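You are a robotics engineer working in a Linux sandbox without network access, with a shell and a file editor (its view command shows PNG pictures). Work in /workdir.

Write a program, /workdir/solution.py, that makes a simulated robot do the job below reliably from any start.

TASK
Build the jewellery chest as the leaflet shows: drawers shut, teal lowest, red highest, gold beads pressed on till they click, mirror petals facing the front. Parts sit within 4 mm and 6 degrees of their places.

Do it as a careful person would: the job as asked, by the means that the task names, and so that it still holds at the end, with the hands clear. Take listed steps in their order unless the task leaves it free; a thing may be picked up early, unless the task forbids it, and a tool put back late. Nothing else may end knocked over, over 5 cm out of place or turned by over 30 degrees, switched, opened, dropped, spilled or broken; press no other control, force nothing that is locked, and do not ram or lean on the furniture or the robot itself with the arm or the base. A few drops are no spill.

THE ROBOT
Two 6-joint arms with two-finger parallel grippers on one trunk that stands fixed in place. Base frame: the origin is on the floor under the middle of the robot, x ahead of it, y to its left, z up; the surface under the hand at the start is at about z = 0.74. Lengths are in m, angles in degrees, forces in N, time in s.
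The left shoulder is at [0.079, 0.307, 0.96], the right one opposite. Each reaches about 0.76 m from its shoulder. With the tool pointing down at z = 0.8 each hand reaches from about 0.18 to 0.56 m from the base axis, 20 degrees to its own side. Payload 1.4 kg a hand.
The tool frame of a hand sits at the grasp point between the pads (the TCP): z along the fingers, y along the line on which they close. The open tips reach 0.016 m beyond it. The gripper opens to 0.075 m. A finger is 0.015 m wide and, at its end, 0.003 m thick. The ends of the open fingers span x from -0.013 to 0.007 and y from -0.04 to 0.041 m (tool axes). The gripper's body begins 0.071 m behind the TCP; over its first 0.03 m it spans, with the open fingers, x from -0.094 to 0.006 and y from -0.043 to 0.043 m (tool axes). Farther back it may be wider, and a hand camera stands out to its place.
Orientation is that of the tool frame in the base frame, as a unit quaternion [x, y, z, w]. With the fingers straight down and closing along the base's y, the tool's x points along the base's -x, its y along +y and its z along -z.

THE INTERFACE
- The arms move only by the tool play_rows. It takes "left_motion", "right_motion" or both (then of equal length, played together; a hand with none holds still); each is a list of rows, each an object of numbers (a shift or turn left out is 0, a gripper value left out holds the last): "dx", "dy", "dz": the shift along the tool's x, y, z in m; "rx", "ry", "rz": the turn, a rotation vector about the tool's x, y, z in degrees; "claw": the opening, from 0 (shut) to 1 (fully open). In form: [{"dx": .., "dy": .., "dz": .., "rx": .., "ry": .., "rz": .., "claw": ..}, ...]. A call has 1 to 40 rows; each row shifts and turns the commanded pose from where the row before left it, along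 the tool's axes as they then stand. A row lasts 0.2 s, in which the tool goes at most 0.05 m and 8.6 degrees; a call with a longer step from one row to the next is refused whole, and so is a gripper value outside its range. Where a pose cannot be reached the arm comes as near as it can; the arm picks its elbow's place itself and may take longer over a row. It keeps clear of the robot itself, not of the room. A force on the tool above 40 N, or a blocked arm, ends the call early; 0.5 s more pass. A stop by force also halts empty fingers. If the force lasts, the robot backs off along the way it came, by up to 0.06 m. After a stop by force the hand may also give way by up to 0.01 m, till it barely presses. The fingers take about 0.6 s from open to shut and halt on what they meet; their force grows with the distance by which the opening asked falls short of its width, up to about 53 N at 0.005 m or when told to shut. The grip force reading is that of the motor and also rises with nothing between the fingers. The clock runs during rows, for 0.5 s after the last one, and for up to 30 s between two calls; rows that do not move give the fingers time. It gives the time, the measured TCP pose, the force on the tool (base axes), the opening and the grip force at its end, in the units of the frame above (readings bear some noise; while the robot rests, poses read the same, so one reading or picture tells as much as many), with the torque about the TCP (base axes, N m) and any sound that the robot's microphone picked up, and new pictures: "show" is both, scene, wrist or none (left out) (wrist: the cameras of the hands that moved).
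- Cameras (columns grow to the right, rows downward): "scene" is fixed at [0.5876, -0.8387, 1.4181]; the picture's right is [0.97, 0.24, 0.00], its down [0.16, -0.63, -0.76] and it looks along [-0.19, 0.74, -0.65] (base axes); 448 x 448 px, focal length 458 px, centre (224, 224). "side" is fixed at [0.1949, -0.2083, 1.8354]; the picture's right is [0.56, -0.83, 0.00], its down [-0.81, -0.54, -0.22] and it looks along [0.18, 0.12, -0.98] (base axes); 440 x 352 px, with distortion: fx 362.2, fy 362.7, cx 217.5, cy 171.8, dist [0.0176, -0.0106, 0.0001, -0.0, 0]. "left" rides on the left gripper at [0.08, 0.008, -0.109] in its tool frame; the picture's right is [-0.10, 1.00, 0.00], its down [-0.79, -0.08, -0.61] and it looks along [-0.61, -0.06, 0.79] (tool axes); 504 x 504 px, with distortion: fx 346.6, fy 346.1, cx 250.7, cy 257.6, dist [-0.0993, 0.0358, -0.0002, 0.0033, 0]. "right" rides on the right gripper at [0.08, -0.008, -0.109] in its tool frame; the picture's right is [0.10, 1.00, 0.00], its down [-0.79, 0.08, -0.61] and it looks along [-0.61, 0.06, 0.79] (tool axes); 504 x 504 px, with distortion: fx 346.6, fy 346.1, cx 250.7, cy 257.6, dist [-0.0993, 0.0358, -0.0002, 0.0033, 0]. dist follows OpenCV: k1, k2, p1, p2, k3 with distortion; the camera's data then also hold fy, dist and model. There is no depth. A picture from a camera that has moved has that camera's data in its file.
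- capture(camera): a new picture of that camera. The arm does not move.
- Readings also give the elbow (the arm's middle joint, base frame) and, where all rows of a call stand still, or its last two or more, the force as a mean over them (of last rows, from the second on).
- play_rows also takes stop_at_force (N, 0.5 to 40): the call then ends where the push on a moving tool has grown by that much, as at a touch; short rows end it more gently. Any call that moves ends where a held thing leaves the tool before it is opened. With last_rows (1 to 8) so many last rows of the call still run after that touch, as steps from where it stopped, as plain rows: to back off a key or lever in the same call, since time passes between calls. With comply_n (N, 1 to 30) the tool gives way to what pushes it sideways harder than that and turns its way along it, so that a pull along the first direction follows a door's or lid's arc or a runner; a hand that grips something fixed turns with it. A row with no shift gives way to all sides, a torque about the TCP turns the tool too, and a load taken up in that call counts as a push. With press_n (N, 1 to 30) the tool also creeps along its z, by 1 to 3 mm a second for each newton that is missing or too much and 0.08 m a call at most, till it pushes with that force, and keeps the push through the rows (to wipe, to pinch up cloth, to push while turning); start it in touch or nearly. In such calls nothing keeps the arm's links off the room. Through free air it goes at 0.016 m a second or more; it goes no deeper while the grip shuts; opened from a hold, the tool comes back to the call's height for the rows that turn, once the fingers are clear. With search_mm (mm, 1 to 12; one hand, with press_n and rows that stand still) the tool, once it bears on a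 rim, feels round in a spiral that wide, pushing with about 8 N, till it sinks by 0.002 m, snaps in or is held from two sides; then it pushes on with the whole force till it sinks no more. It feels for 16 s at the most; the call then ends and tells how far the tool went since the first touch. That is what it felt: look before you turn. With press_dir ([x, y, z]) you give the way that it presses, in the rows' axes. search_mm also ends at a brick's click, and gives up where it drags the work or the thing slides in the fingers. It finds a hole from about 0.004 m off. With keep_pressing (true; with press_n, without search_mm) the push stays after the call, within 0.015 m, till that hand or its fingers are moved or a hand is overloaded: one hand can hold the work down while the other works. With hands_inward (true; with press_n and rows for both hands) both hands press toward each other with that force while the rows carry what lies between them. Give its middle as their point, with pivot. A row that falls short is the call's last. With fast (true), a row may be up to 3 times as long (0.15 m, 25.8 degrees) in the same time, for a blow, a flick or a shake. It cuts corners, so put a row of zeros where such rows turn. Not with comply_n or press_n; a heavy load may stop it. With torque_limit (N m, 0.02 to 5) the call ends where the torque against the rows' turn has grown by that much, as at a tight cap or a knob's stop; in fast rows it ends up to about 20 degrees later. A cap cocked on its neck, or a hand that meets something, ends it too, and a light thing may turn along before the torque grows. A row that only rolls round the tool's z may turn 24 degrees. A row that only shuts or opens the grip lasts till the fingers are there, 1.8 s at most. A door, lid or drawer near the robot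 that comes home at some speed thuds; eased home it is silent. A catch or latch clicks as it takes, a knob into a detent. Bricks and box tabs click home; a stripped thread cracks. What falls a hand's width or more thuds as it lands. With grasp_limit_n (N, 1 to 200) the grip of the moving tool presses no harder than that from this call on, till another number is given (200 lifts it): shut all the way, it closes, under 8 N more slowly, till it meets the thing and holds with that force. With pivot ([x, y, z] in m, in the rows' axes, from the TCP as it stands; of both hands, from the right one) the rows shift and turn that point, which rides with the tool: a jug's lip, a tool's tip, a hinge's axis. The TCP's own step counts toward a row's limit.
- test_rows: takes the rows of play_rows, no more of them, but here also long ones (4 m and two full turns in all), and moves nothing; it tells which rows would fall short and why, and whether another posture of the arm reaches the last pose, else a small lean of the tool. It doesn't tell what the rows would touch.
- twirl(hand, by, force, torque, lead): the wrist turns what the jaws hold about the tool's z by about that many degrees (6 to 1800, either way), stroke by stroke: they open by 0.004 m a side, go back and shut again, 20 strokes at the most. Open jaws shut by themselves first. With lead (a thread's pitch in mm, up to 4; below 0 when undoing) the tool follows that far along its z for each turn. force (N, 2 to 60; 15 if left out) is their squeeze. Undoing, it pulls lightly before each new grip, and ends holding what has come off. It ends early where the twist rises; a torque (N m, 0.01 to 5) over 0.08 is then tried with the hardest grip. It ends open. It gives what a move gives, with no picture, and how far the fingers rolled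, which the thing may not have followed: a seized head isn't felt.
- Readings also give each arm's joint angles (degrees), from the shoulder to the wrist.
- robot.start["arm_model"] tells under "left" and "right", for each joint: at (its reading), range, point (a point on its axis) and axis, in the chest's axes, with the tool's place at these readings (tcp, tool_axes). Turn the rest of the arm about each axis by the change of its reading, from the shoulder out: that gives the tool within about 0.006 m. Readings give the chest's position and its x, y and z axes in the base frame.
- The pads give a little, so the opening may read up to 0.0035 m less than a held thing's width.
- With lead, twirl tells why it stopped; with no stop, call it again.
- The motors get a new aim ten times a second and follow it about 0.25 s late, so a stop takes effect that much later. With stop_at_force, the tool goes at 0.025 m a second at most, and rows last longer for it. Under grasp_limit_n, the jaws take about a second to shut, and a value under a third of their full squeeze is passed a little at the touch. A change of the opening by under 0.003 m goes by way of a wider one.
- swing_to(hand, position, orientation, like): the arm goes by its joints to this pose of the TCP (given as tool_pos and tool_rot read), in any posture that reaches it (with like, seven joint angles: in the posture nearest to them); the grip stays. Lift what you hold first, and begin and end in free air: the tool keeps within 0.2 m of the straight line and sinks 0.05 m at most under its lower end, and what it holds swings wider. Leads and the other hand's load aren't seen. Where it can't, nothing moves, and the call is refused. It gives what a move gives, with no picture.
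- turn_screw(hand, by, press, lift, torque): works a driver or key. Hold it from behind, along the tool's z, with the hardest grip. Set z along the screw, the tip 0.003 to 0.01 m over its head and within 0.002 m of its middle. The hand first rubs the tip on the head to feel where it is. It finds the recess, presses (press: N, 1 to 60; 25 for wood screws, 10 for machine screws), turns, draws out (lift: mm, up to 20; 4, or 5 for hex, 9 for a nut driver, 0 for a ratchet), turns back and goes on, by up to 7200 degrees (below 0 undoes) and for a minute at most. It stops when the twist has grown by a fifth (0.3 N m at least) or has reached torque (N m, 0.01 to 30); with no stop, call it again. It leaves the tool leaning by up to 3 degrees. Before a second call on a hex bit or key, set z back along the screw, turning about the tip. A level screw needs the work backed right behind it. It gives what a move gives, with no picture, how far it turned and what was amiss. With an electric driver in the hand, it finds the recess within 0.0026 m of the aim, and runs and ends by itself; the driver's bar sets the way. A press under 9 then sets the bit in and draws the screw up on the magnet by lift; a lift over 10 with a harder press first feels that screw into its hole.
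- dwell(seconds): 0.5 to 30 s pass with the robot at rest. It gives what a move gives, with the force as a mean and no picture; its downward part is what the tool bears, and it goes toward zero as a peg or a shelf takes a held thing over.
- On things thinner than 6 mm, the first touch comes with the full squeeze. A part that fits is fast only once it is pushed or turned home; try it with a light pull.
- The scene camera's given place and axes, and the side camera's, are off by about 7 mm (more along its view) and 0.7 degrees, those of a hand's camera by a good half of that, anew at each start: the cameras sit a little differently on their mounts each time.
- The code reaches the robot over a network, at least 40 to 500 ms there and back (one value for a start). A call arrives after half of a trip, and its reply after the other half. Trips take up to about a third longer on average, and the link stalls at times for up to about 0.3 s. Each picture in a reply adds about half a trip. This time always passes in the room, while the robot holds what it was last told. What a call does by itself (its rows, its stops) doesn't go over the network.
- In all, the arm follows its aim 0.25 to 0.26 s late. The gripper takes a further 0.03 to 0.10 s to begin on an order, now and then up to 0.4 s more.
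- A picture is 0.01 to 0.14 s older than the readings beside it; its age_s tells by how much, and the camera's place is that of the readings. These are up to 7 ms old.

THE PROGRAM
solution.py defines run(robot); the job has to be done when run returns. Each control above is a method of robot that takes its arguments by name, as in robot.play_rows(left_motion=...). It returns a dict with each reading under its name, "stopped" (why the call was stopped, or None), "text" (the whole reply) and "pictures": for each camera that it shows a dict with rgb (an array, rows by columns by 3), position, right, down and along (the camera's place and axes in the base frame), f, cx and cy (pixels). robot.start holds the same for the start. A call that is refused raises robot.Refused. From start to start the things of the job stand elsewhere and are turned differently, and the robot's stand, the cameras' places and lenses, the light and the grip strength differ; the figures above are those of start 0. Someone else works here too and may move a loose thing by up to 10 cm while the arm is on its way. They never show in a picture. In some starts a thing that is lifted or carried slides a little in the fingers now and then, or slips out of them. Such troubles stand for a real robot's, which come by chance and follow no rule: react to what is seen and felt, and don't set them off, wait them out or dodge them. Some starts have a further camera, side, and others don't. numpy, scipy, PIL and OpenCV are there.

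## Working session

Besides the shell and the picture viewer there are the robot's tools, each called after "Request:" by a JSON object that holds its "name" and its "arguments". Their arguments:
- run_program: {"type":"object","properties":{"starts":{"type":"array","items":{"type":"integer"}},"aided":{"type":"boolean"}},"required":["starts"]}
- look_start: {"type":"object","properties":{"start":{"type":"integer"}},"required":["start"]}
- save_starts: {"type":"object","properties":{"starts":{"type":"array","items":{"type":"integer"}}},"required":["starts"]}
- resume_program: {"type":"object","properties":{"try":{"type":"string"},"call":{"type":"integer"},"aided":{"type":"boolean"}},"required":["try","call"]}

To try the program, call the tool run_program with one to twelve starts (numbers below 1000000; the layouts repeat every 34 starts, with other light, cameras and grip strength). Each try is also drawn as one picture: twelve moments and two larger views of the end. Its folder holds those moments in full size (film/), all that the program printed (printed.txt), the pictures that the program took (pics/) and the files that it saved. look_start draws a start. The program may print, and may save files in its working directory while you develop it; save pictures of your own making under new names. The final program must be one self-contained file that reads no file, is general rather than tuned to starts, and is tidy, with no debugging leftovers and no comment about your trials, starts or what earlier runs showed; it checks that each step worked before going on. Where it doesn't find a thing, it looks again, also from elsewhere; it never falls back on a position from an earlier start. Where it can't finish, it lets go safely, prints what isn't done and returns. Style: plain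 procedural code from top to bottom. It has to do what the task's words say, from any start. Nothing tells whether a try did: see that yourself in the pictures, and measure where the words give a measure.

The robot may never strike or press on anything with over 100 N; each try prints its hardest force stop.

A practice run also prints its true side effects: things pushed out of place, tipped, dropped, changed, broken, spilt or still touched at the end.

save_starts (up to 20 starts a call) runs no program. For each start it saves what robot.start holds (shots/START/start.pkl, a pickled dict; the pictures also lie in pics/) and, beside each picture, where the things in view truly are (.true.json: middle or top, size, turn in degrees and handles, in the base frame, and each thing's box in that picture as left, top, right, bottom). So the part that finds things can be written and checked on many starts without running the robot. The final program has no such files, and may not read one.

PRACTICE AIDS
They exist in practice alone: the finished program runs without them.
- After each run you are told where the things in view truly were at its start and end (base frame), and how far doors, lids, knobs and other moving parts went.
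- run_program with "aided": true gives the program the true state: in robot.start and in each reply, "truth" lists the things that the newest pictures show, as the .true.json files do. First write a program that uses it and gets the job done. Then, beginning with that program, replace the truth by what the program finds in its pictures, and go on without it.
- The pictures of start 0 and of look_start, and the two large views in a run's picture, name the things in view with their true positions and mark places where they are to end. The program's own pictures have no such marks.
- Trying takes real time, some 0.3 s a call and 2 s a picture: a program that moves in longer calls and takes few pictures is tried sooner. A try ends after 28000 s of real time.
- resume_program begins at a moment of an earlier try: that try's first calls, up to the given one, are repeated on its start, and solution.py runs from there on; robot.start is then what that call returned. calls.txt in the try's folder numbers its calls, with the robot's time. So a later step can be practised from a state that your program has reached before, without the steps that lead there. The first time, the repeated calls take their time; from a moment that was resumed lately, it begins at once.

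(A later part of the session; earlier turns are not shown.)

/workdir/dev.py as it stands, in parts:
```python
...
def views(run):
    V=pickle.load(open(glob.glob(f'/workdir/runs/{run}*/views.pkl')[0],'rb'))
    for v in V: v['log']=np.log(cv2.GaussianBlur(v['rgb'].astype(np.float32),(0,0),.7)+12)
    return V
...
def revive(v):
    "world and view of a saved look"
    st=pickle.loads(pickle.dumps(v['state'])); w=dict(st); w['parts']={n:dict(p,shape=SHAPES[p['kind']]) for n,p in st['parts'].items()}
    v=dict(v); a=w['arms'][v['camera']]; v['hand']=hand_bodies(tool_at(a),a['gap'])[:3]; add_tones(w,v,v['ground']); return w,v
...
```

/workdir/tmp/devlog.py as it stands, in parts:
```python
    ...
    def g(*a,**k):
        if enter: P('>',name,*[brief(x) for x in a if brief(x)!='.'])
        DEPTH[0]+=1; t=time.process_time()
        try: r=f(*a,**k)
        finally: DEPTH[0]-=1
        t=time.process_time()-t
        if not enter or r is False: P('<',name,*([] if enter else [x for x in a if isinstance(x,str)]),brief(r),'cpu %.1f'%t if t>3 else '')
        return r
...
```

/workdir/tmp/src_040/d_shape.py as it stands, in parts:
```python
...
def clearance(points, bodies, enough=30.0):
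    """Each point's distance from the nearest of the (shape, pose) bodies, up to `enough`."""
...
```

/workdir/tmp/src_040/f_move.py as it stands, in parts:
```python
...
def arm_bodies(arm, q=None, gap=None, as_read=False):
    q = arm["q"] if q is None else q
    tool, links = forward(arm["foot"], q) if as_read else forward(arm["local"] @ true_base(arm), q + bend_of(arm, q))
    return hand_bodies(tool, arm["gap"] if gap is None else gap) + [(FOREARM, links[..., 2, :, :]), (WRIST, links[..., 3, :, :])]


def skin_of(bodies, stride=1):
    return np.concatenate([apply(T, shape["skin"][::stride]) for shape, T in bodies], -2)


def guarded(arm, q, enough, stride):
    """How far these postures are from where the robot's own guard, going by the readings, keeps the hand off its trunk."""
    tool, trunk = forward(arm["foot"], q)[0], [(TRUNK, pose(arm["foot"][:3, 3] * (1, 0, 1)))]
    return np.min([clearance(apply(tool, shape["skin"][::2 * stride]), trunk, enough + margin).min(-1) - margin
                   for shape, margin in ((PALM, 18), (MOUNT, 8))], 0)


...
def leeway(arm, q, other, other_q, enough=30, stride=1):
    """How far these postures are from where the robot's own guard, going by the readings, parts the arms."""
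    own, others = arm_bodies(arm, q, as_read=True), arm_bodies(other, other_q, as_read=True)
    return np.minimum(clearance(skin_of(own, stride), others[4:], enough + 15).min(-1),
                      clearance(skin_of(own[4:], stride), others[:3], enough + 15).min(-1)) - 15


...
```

```bash
cd /workdir; cat runs/041_start17/x.txt | head -40; cat > tmp/x40s.py <<'E'
import sys,glob,re,numpy as np
np.set_printoptions(precision=2,suppress=True)
for f in sorted(glob.glob(f'runs/{sys.argv[1]}*/x.txt')):
    R={}; k=-1
    for l in open(f):
        if l.startswith('posture'): k+=1; continue
        v=np.array([[float(x) for x in g.split()] for g in re.findall(r'\[(.*?)\]',l)])
        R.setdefault((k<4,l[0]),[]).append(np.linalg.norm(v[:,1:] if k<4 else v[:,:2],axis=1))
    for key in sorted(R): print(f,key,'rms',np.sqrt((np.array(R[key])**2).mean(0)),'max',np.max(R[key],0))
E
python tmp/x40s.py 041
```

```text
posture [ 49.  22.  14.   4. -43.  29.] True
A [-6.4 0.2 0] [-12.4 -4.6 -3.9] [-0.3 0 0.3]
B [-6.2 -0.5 -0.2] [-0.1 0 -0.4] [2.5 -0.2 0.3]
C [-6 -0.4 -0.1] [-3.8 -0.2 -0.5] [-1.9 0.9 1.6] [0.2 0 0.1] [1.8 -0.9 -0.8]
A [-6.2 0.5 0.3] [-12.8 -5.5 -4] [-1.3 -0.3 0.4]
B [-6.2 -0.4 -0.1] [0.3 -0.8 -0.7] [2.1 0.4 0]
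C [-6.4 0.2 -0.2] [-3.8 -0.2 -0.6] [-1.7 0.4 1] [0.1 -0.5 -0.3] [2.2 0.5 0]
A [-6.4 -0.3 -1.1] [-12.1 -5.3 -4] [-1 -0.1 0.4]
B [-6.4 0.5 0.2] [0.2 -0.6 0.3] [2.4 -0.4 0.6]
C [-6.4 0.2 -0.1] [-4.6 -1.1 -0.6] [-1.1 0 0.8] [0.3 0.3 0.4] [2.2 0.7 1]
posture [ 46. -12.  57. -11. -46.  15.] True
A [-5.8 -0.4 0.2] [-12 -6.9 -5.3] [-1.1 0.2 -0.4]
B [-5.8 0.3 -0.1] [-0.2 0.1 -0.5] [1.5 -0.6 -0.6]
C [-6.8 -0.2 -0.7] [-4.3 0.4 -0.1] [-1.8 0.3 -0.1] [0.4 -0.6 -0.3] [1.8 -0.4 1.1]
A [-6.1 -0.2 0.9] [-13 -6.3 -4.2] [-1 0.2 0]
B [-7 0.1 0.3] [-0.2 -0.6 0.2] [2.1 -0.7 0.4]
C [-6.4 -0.5 0.3] [-2.9 0.2 0.5] [-0.9 1.2 1.9] [0.2 0.5 1] [1.4 -0.4 0]
A [-6.5 0.2 -0.5] [-12.4 -6.4 -5.5] [-1.2 0.3 -0.2]
B [-5.6 -0.4 -0.4] [0.4 -0.1 0.1] [1.8 0.1 -0.3]
C [-6.3 0.8 -0.2] [-4.5 -0.3 -0.6] [-2.1 -0.2 0.2] [0.2 0.3 0.1] [2.3 -0.3 -0.3]
posture [ 64.  29.  34. -65. -63.   3.] True
A [-5.8 -0.6 0.2] [-8.8 -5.2 1.7] [-0.3 0.5 -1.2]
B [-6 0.4 0.7] [-0.1 -0.6 0.6] [1.4 -0.5 -0.4]
C [-6.1 -0.3 0.2] [-4.7 0.2 0] [-1.9 -0.1 0.9] [0.1 0 -0.8] [2.2 0 -0.6]
A [-5.9 -0.2 0.2] [-9.3 -3.9 0.7] [-0.9 0 1.4]
B [-6.4 -0.4 0.6] [-0.9 0.1 0.4] [1 0.2 -0.4]
C [-6.1 0.5 -0.2] [-4.7 0.6 -3] [-2 -1 -4] [0.7 -0.2 -0.3] [1.2 0.3 -0.1]
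A [-6.5 -0.3 -0.2] [-10.8 -4.7 0.6] [-1.9 -0.1 0.1]
B [-6.2 0 -0.7] [-0.6 -0.3 -2.7] [1.4 -0.1 -1.9]
C [-6.1 -0.5 -0.2] [-4 -0.5 -1.5] [-2.6 0.5 -1.1] [-0.1 -0.2 -1.2] [2.2 -0.4 -0.3]
posture [ 34.  -8.  50.  -9. -28.  18.] True
A [-6.7 0.3 -0.7] [-14 -4.1 -5] [-1.5 0 -0.2]
B [-5.5 0.6 0.5] [0.7 -0.1 -0.2] [3 -0.5 0.6]
C [-5.4 -0.2 0.3] [-2.3 0.9 1.4] [-1.3 0.4 1.8] [0.4 0.4 0.6] [1.5 -0.3 -0.7]
A [-5.8 -0.2 -0.5] [-12 -3.9 -4.4] [-1 0.5 0]
B [-6 -0.1 0.2] [0.4 -0.2 -0.6] [2.2 0.3 -0.3]
C [-5.9 -0.1 -0.5] [-3.3 -0.1 0.1] [-1.8 0.3 0.2] [-0.4 -0.1 0] [1.3 0.3 -0.7]
A [-5.7 0.3 0.2] [-13.9 -4.3 -5.2] [-1.7 1.4 -0.4]
B [-6.3 -0.3 0] [0.3 0.1 0] [2.6 0.4 0.6]
C [-6.2 0.3 0.2] [-4.1 0.5 -0.3] [-2 -0.6 -0.1] [0.2 0.2 -0.7] [1.9 0.4 0.1]
runs/041_start17/x.txt (False, 'A') rms [0.39 4.76 0.44] max [0.67 5.14 0.7 ]
runs/041_start17/x.txt (False, 'B') rms [0.49 0.47 0.42] max [0.67 0.81 0.61]
runs/041_start17/x.txt (False, 'C') rms [0.56 0.4  0.51 0.57 0.43] max [0.89 0.63 0.95 1.14 0.58]
runs/041_start17/x.txt (True, 'A') rms [0.62 6.59 0.76] max [1.14 8.7  1.46]
runs/041_start17/x.txt (True, 'B') rms [0.55 0.96 0.81] max [0.81 2.72 1.9 ]
runs/041_start17/x.txt (True, 'C') rms [0.51 1.23 1.67 0.69 0.76] max [0.82 3.06 4.12 1.22 1.22]
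runs/041_start18/x.txt (False, 'A') rms [0.62 4.72 0.7 ] max [0.98 5.02 1.25]
runs/041_start18/x.txt (False, 'B') rms [0.51 0.53 0.57] max [0.98 0.67 0.71]
runs/041_start18/x.txt (False, 'C') rms [0.56 0.72 0.82 0.75 0.64] max [1.08 1.04 1.12 1.4  1.25]
runs/041_start18/x.txt (True, 'A') rms [0.67 6.78 1.06] max [1.   8.36 1.62]
runs/041_start18/x.txt (True, 'B') rms [0.57 1.12 0.76] max [1.   3.05 1.22]
runs/041_start18/x.txt (True, 'C') rms [0.53 0.71 0.75 0.94 0.76] max [1.03 1.32 2.1  2.15 1.14]
```

```bash
cd /workdir; W=260 ./lg 040_start228 "===== second bead" 12; echo; W=150 ./lg 040_start214 "===== teal" 40 | grep -v push; echo; W=290 ./lg 040_start214 "===== first short" 30 | grep -B4 -A3 '!!'; W=150 ./lg 040_start204 "> put top" 22;  W=150 ./lg 040_start204 "> put second short" 22
```

```text
984 ===== second bead
984 plan second bead 1.9s [('right', 1, 0, 12, 0.1, 0.0, -1.0, 17)] 
984 > pick second bead
 1000 look#68 r  [-1 0.7 -0.1 0.1 0 0.2]
 1000 fit 68 bead [-0.7 0 0.2 0 0 0] 0.67
  1010 claw right 0.00 -> 17.00
1012 > put second bead T[-49 0 74.5 80.2 -61.5 -80.2]
 1028 !! None ["right hand out of reach, approached as far as the arm can: row 1 (row 1: the arm would meet the robot's body; short by 0.011 m and 1.0 degrees)"] [19.8 -15 0.4 73.8 0.1 0.4] [66.5 63.2 10.4 -68.3 -72.9 -64.7]
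1028 < put False 
1028 > set_down second bead
  1054 claw right 31.00 -> 31.00
1056 > find second bead

428 ===== teal drawer
428 plan teal drawer 0.9s [('right', -21, 0, 23, 0.6, 0.0, -0.8, 6)] 
428 > pick teal drawer
 443 look#36 r  [-1.7 1.5 -0.6 0.1 0 0.3]
 443 fit 36 teal [1.6 0.1 -0.4 -0.3 0.5 0.1] 0.82
  449 claw right 0.00 -> 4.60
451 > put teal drawer T[-36.5 0 22 0 0 0]
463 < put False 
463 plan teal drawer 0.2s [('right', -21, 0, 22, 0.6, 0.0, -0.8, 4)] 
463 > put teal drawer T[-36.5 0 22 0 0 0]
470 < put False 
470 plan teal drawer 0.1s [('right', -21, 0, 22, 0.6, 0.0, -0.8, 4)] 
470 > put teal drawer T[-36.5 0 22 0 0 0]
 478 > take_aim teal drawer T[-36.5 0 22 0 0 0]
  478 look#37 r  [-2.6 2.3 0.6 0 -0.2 0.4]
  478 fit 37 plinth [-0.1 0.6 -0.1 -0.1 0 0] 0.66
  483 look#38 l  [0.4 2.9 0.2 -0.1 -0.1 0.2]
  483 fit 38 plinth [0.5 0.1 0.1 0 0 1.1] 0.76
  483 fit 37 38 teal [-2.5 0.1 -7.2 -0.3 20.1 0.1] 0.46
491 < put False 
491 plan teal drawer 0.1s [('right', -21, 0, 22, 0.6, 0.0, -0.8, 4)] 
491 > put teal drawer T[-36.5 0 22 0 0 0]
 506 > take_aim teal drawer T[-36.5 0 22 0 0 0]
  506 look#39 r  [-3 1.4 -0.3 0.1 0.1 0.6]
  506 fit 39 plinth [-0.6 0.4 -0.2 0 -0.1 -0.9] 0.72
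  511 look#40 l  [0.2 2.9 0.5 -0.2 0 0.2]
  511 fit 40 plinth [0.6 0.1 0.1 0 0 1.3] 0.81
  511 fit 39 40 teal [0.1 0.2 -7.6 -1.5 9.8 0.7] 0.56
 524 > take_aim teal drawer T[-36.5 0 22 0 0 0]
  524 look#41 r  [-2.2 1.6 -0.6 0.1 -0.1 0.2]
  524 fit 41 plinth [1.2 0.2 0.2 -0.1 0.1 0.2] 0.78
  528 look#42 l  [0.9 1.9 0.5 -0.1 0 0.2]
  528 fit 42 plinth [0.4 0.4 0.1 -0.1 0 0.2] 0.84
  528 fit 41 42 teal [-2.9 0.1 -0.7 0.2 8.6 0.8] 0.72
 536 > peck teal drawer T[-36.5 0 22 0 0 0] arr
  538 stroke r [12.6 -0.8 -0.6 -0.7 0.5 0.1]  tip [12.5 -0.8 -1.3]
  538 pecked [-54.1 -1.1 -0.1 -0.7 0.5 0.1]
 538 > drive teal drawer T[-36.5 0 22 0 0 0]
  538 shove 39.12

 1171 look#83 l  [1 0.4 2.4 0.2 0.2 0.1]
 1171 fit 83 short [0.9 -0.6 -0.2 0.1 0.5 0.1] 0.68
  1175 claw left 0.00 -> 6.30
  1177 claw right 27.90 -> 28.20
  1179 !! None ['right hand out of reach, approached as far as the arm can: row 5 (row 5: joint 6 at its end (1 is at the shoulder); short by 0.009 m and 1.0 degrees)'] [-44.1 7.8 46.2 -51.9 -35.9 79.8] [4.3 29.2 41.2 -81.7 77.6 117.3]
1179 > put first short petal T[20.5 -36.5 152.5 0 0 -90]
 1204 > take_aim first short petal T[20.5 -36.5 152.5 0 0 -90]
  1204 look#84 l UNPLACED None
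483 > put top T[2.5 0 130.5 0 0 0]
 507 > take_aim top T[2.5 0 130.5 0 0 0]
  507 look#33 l  [-2.9 -0.4 -0.1 -0.3 0.1 -0.1]
  507 fit 33 plinth [1 -0.2 0 0.1 0.1 0.5] 0.73
  514 look#34 r  [0.8 -1.7 0.2 0.1 0.1 -0.2]
  514 fit 34 plinth [0.4 0.6 0.4 -0.2 0 0] 0.84
  514 fit 33 34 top [2.4 -3.1 0.1 0.2 -0.1 -1.2] 0.63
 518 > peck top T[2.5 0 130.5 0 0 0] arr
  520 stroke l [-0.2 -2.6 -0.5 -1 -0.3 0]  tip [-0.2 -2.7 -0.2]
  520 > rub left [0 0 -1] -3
  525 stroke l [0.5 -1.6 -0.9 -0.9 -0.6 0.1]  tip [0.5 -1.6 -0.4]
  525 > rub left [0 0 -1] -3
  530 stroke l [-1.8 -1.1 0.3 -0.8 -0.4 0.1]  tip [-1.7 -1.2 0.7]
  530 > rub left [0 0 -1] -3
  536 stroke l [0.6 -0.5 0.6 -0.8 -0.6 -0.1]  tip [0.7 -0.7 1.1]
  536 > rub left [0 0 -1] -3
  539 pecked [-0.9 -1.4 8.4 -1 -1.1 0]
 539 < peck False 
 546 > take_aim top T[2.5 0 130.5 0 0 0]
  546 look#35 l  [-1.6 1.1 -0.7 -0.4 -0.1 -0.1]
  546 fit 35 plinth [0.9 0.1 0.2 0.1 0.1 0.6] 0.72
  552 look#36 r  [0.5 -1.8 -2.6 0.2 -0.2 0]
1369 > put second short petal T[20.5 36.5 152.5 0 0 -90]
 1379 > take_aim second short petal T[20.5 36.5 152.5 0 0 -90]
  1379 look#77 r  [-0.5 -0.7 -1.5 0 -0.2 -0.2]
  1379 fit 77 top [0.4 -0.5 -0.2 0 -0.1 -0.1] 0.88
  1385 look#78 l UNPLACED None
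  1385 fit 78 top [0.1 -0.4 -0.5 0.1 0 0.1] 0.76
  1385 fit 77 78 short [-2.3 0.2 2.2 0.4 2.4 -0.1] 0.56
 1404 > peck second short petal T[20.5 36.5 152.5 0 0 -90] arr
  1406 stroke r [7.1 4.7 0 1 -2.2 0.1]  tip [8.5 5.3 0.1]
  1406 > rub right [0 0 -1] -3
  1412 stroke r [3.2 0.7 1.6 0.8 -2 0]  tip [4.5 1.2 1.7]
  1412 > rub right [0 0 -1] -3
  1418 stroke r [-1.5 -0.6 1.4 0.7 -1.7 0]  tip [-0.3 -0.1 1.5]
  1418 > rub right [0 0 -1] -3
  1424 stroke r [-2.2 -0.4 1.1 0.7 -1.7 -0.1]  tip [-1 0.1 1.2]
  1424 > rub right [0 0 -1] -3
  1427 pecked [-0.6 -1.9 11.1 0.6 -2 0]
 1427 < peck False 
 1439 > take_aim second short petal T[20.5 36.5 152.5 0 0 -90]
  1439 look#79 r  [-1.3 -0.5 -2.2 0 -0.5 0]
  1439 fit 79 top [-0.2 -0.3 -0.2 0 -0.1 0] 0.88
  1444 look#80 l  [1.7 3.1 1.4 0.1 0 0]
```

```bash
cd /workdir; for d in runs/039* runs/040*; do echo -n "${d: -3}: "; grep -h 'plan .* drawer\|fit [0-9]* [0-9]* \(teal\|purple\|red\)\|claw .* 0.00' $d/log.txt | awk '/plan teal/{on=1} on' | sed 's/.*plan \(.\).* drawer [0-9.]*s/\n   \1/; s/.*claw .* ->/g/; s/.*fit [0-9]* [0-9]* [a-z]* / /' | tr -d "\n'," | sed 's/   \([tpr]\) /\n   \1 /g' | cut -c1-170; echo; done; cat tmp/t64.py; python tmp/t64.py 040_start214 36 37 38 39 40 41 42
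```

```text
174: 
   t [(right -21 0 23 0.6 0.0 -0.8 6)] g 4.40 [1.6 0.1 -0.9 -0.4 0.9 0] 0.61
   p [(right -21 0 23 0.6 0.0 -0.8 6)] g 4.40 [2.4 0.3 0.3 0.3 -1.3 0] 0.75
   r [(right -21 0 23 0.6 0.0 -0.8 6)] g 4.50 [1 0.5 -0.4 0.8 -1.2 0.3] 0.81g 16.60g 17.00g 0.00g 16.50g 0.10g 0.00g 26.70g 27.00g 6.20g 6.10g 6.20

182: 
   t [(right -21 0 23 0.6 0.0 -0.8 6)] 
   t [(left -21 0 23 0.6 0.0 -0.8 6)] g 4.50 [-1.3 -0.8 1.1 -0.6 1.9 0.1] 0.63
   p [(right -21 0 23 0.6 0.0 -0.8 6)] g 4.30 [1 -0.3 1.3 0.2 -0.5 -0.1] 0.69
   r [(right -21 0 23 0.6 0.0 -0.8 6)] g 4.50 [3.4 0.1 -0.8 0.1 -0.5 -0.5] 0.81g 16.70g 16.70g 0.00g 0.00g 16.50g 0.00g 0.00g 0.00g 6.30g 6.40g 6.20g 26.90g 6.30g 6.40g 6

187: 
   t [(left 13 38 35 0.8 0.0 -0.6 3)] g 1.90 [-3.9 -0.4 0.2 -0.2 -0.3 -0.5] 0.81
   p [(right -21 0 23 0.6 0.0 -0.8 6)] g 4.30 [2.7 -0.2 -0.4 0.1 -0.3 -0.1] 0.76
   r [(right -21 0 23 0.6 0.0 -0.8 6)] g 4.60 [1 -0.3 0.4 0 -0.3 -0.3] 0.58g 16.70g 16.90g 0.10g 0.30g 0.00g 16.40g 0.10g 16.40g 0.00g 0.00g 6.30g 6.40g 5.80g 6.50g 6.10

197: 
   t [(right 23 -38 39 -0.1 0.0 -1.0 3) (left -19 4 24 0.4 -0.5 -0.8 6)] g 2.10g 4.60 [-0.2 1.5 1.4 0.3 1.6 -0.4] 0.80
   p [(right 13 -38 35 0.8 0.0 -0.6 3)] g 1.80 [-2.4 -0.4 0.1 -0.3 -0.7 -0.1] 0.79
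   r [(right -21 0 23 0.6 0.0 -0.8 6)] g 4.20 [2.9 0.7 -0.3 1.5 -0.8 0.5] 0.67g 16.80g 16.50g 0.20g 16.50g 0.00g 26.90g 26.70g 5.90g 6.10g 6.40

204: 
   t [(right 18 -38 34 0.0 0.0 -1.0 3) (left -22 2 19 0.8 -0.3 -0.5 6)] g 2.10g 4.70 [4.2 -1 -1.3 -0.6 -1.8 0.5] 0.71
   p [(right -21 0 23 0.6 0.0 -0.8 6)] g 4.20 [0.7 0.5 -1.7 0.3 -0.9 0.3] 0.72
   r [(right -21 0 23 0.6 0.0 -0.8 6)] g 4.30 [4.8 0.2 -0.2 0.5 -1.8 0.5] 0.67g 16.90g 16.50g 0.00g 17.00g 0.20g 27.00g 27.30g 6.20g 6.10g 6.50

210: 
   t [(right 22 -38 33 -0.4 0.0 -0.9 3) (left -19 4 24 0.4 -0.5 -0.8 6)] 
   t [(right 25 -38 38 -0.4 0.0 -0.9 3) (left 13 38 35 0.8 0.0 -0.6 3)] g 2.20g 2.10 [-0.5 -0.5 0 0.1 -2.5 -0.3] 0.79
   p [(right 13 -38 35 0.8 0.0 -0.6 3)] g 2.10 [-1.5 -0.1 0.5 0 -1.1 0.1] 0.67
   r [(right -21 0 23 0.6 0.0 -0.8 6)] g 4.80 [0.1 0.2 1.2 0.6 0.9 -0.4] 0.66g 16.60g 17.00g 0.10g 0.30g 16.80g 0.10g 6.00g 26.90g 6.50

214: 
   t [(right -21 0 23 0.6 0.0 -0.8 6)] g 4.60
   t [(right -21 0 22 0.6 0.0 -0.8 4)] 
   t [(right -21 0 22 0.6 0.0 -0.8 4)]  [-2.5 0.1 -7.2 -0.3 20.1 0.1] 0.46
   t [(right -21 0 22 0.6 0.0 -0.8 4)]  [0.1 0.2 -7.6 -1.5 9.8 0.7] 0.56 [-2.9 0.1 -0.7 0.2 8.6 0.8] 0.72
   p [(right -21 0 23 0.6 0.0 -0.8 6)] g 4.20 [2.6 -0.2 -0.6 -0.1 -0.4 -0.1] 0.65
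   r [(right -21 0 23 0.6 0.0 -0.8 6)] g 4.70 [1.3 -0.1 -0.2 0.5 -1.1 -0.3] 0.65g 16.50g 16.60g 0.00g 16.80g 0.20g 0.00g 6.10g 6.20g 6.30g 6.10g 6.40g 6.30g 6.10

228: 
   t [(left -21 0 23 0.6 0.0 -0.8 6)] g 4.40 [1 -2.3 0.1 -0.7 0.3 0.6] 0.70
   p [(right -21 0 23 0.6 0.0 -0.8 6)] g 4.50 [1.5 0.2 -0.4 -0.6 1.6 0.3] 0.63
   r [(right -21 0 23 0.6 0.0 -0.8 6)] g 4.40 [3.5 0.3 -0.1 0.5 -0.9 0] 0.77g 16.70g 16.60g 17.00g 17.00g 16.50g 0.20g 16.40g 0.10g 16.40g 0.20g 0.10g 0.10g 6.10g 6.20g 6

exec(open('/workdir/dev.py').read())
run=sys.argv[1]; V=views(run); ims=[]
for k in sys.argv[2:]:
    im=np.ascontiguousarray(cv2.resize(shown(V[int(k)],1),(400,400),interpolation=cv2.INTER_AREA)); cv2.putText(im,k,(3,14),0,.5,(255,255,0)); ims.append(im)
save(grid(ims,4),'b1.png')
```

View /workdir/tmp/b1.png

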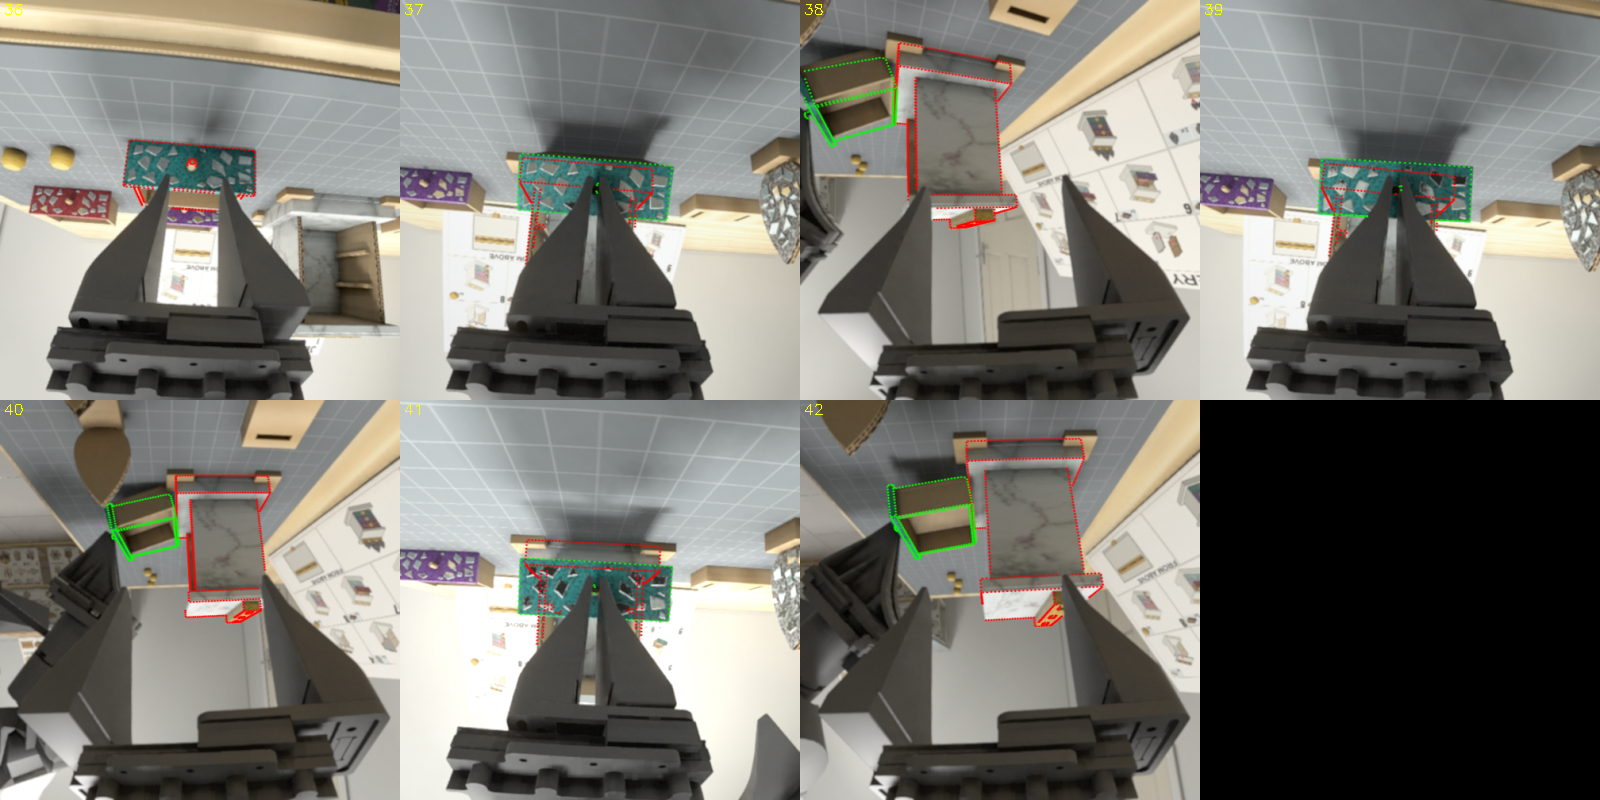

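```bash
cd /workdir; awk '/> put second short/{on=1} on' runs/040_start204/log.txt | grep -v rub | sed -n '2,4p;10,14p;20,36p' | cut -c1-100;  awk '/> put top/{on=1} on' runs/040_start204/log.txt | grep 'fit .* top' | head -3; cat > tmp/t76.py <<'E'
exec(open('/workdir/dev.py').read())
V=views('040_start228'); w,v=revive(V[68]); a,o=w['arms']['right'],w['arms']['left']
oq=np.array([19.8,-15,0.4,73.8,0.1,0.4])
for q in ([66.5,63.2,10.4,-68.3,-72.9,-64.7],V[77]['state']['arms']['right']['q']):
    q=np.array(q)[None]; own=arm_bodies(a,q[0],as_read=True)
    print(q,'leeway',leeway(a,q,o,oq,200),'guard',guarded(a,q,200,1),'self',[clearance(skin_of([own[k]]),own[4:5],200).min().round() for k in (0,3)],[clearance(skin_of([own[k]]),own[5:],200).min().round() for k in (0,3)], 'hands',clearance(skin_of(own[:4]),arm_bodies(o,oq,as_read=True)[:4],300).min())
E
python tmp/t76.py; grep -h "robot's body" runs/03[3-9]*/log.txt runs/040*/log.txt | sed 's/.*None//; s/out of reach.*short by//' | cut -c1-160; python tmp/t64.py 040_start204 33 34 35 36 77 78 79 80
```

```text
 1377 stroke r [-2.5 1.3 -2.3 -0.1 0.4 0.4] 
 1379 stroke r [-1.1 0 -0.1 0 0 0.2] 
 1379 > take_aim second short petal T[20.5 36.5 152.5 0 0 -90]
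 1394 stroke r [-0.4 -1.9 -3.1 -0.1 0 -0.5] 
 1396 stroke r [1.7 -1.3 1.7 0.2 0 -0.1] 
 1398 stroke r [-1.4 0.5 -0.9 -0.1 0.4 0.1] 
 1401 stroke r [0.2 1.3 1.7 -0.1 -0.1 0.1] 
 1404 stroke r [0.8 1.2 -1.1 0 0.1 0.1] 
  1427 pecked [-0.6 -1.9 11.1 0.6 -2 0]
 1427 < peck False 
 1432 stroke r [-5.7 -1.5 1.7 0.4 -0.4 0] 
 1435 stroke r [-1.9 -2.3 -4.9 -0.4 0.7 -0.2] 
 1437 stroke r [-0.9 -0.5 -3.1 -0.2 0.3 0.1] 
 1439 stroke r [-0.4 -0.4 -0.7 -0.1 0.2 0] 
 1439 > take_aim second short petal T[20.5 36.5 152.5 0 0 -90]
  1439 look#79 r  [-1.3 -0.5 -2.2 0 -0.5 0]
  1439 fit 79 top [-0.2 -0.3 -0.2 0 -0.1 0] 0.88
  1444 look#80 l  [1.7 3.1 1.4 0.1 0 0]
  1444 fit 80 top [0.1 0.1 -0.2 0 0 0] 0.65
  1444 fit 79 80 short [0.2 0 -0.1 0 1.1 0.1] 0.58
 1447 stroke r [-0.6 0 -0.5 -0.2 0 -0.1] 
 1447 > peck second short petal T[20.5 36.5 152.5 0 0 -90] arr
  1450 stroke r [-0.7 0.5 -8.8 0.1 0.1 0.2]  tip [-0.7 0.6 -8.8]
  1450 pecked [-0.7 0.5 1.7 0.1 0.1 0.2]
 1450 > drive second short petal T[20.5 36.5 152.5 0 0 -90] 0
  514 fit 33 34 top [2.4 -3.1 0.1 0.2 -0.1 -1.2] 0.63
  552 fit 35 36 top [-2.5 0.7 -0.5 0.3 -0.1 1.5] 0.67
 569 fit 37 top [-0.5 0.5 -3.1 0.4 -0.3 0.8] 0.83
[[ 66.5  63.2  10.4 -68.3 -72.9 -64.7]] leeway [155.75] guard [25.87] self [np.float64(-10.0), np.float64(13.0)] [np.float64(-32.0), np.float64(12.0)] hands 192.6777066889996
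[[ 66.22  58.58  14.18 -60.65 -71.78 -43.95]] leeway [156.22] guard [24.58] self [np.float64(-19.0), np.float64(14.0)] [np.float64(-32.0), np.float64(9.0)] hands 191.3986822923301
 ["right hand  0.007 m and 1.0 degrees)"] [20.3 -15.4 0.8 74.8 -0.1 0] [22.9 0.3 65.1 -7.6 -13 16.2]
 ["left hand  0.003 m and 0.0 degrees)"] [-72.8 39.7 17.8 -5.2 62.6 -47.2] [-19.9 -16.5 1.5 74.8 -0.1 0.2]
 ["right hand  0.011 m and 1.0 degrees)"] [19.8 -15 0.4 73.8 0.1 0.4] [66.5 63.2 10.4 -68.3 -72.9 -64.7]
 ["right hand  0.004 m and 0.0 degrees)"] [19.9 -15.1 0.6 73.9 0 0.4] [66.9 57.9 16.1 -59.5 -72.4 -42.8]
```

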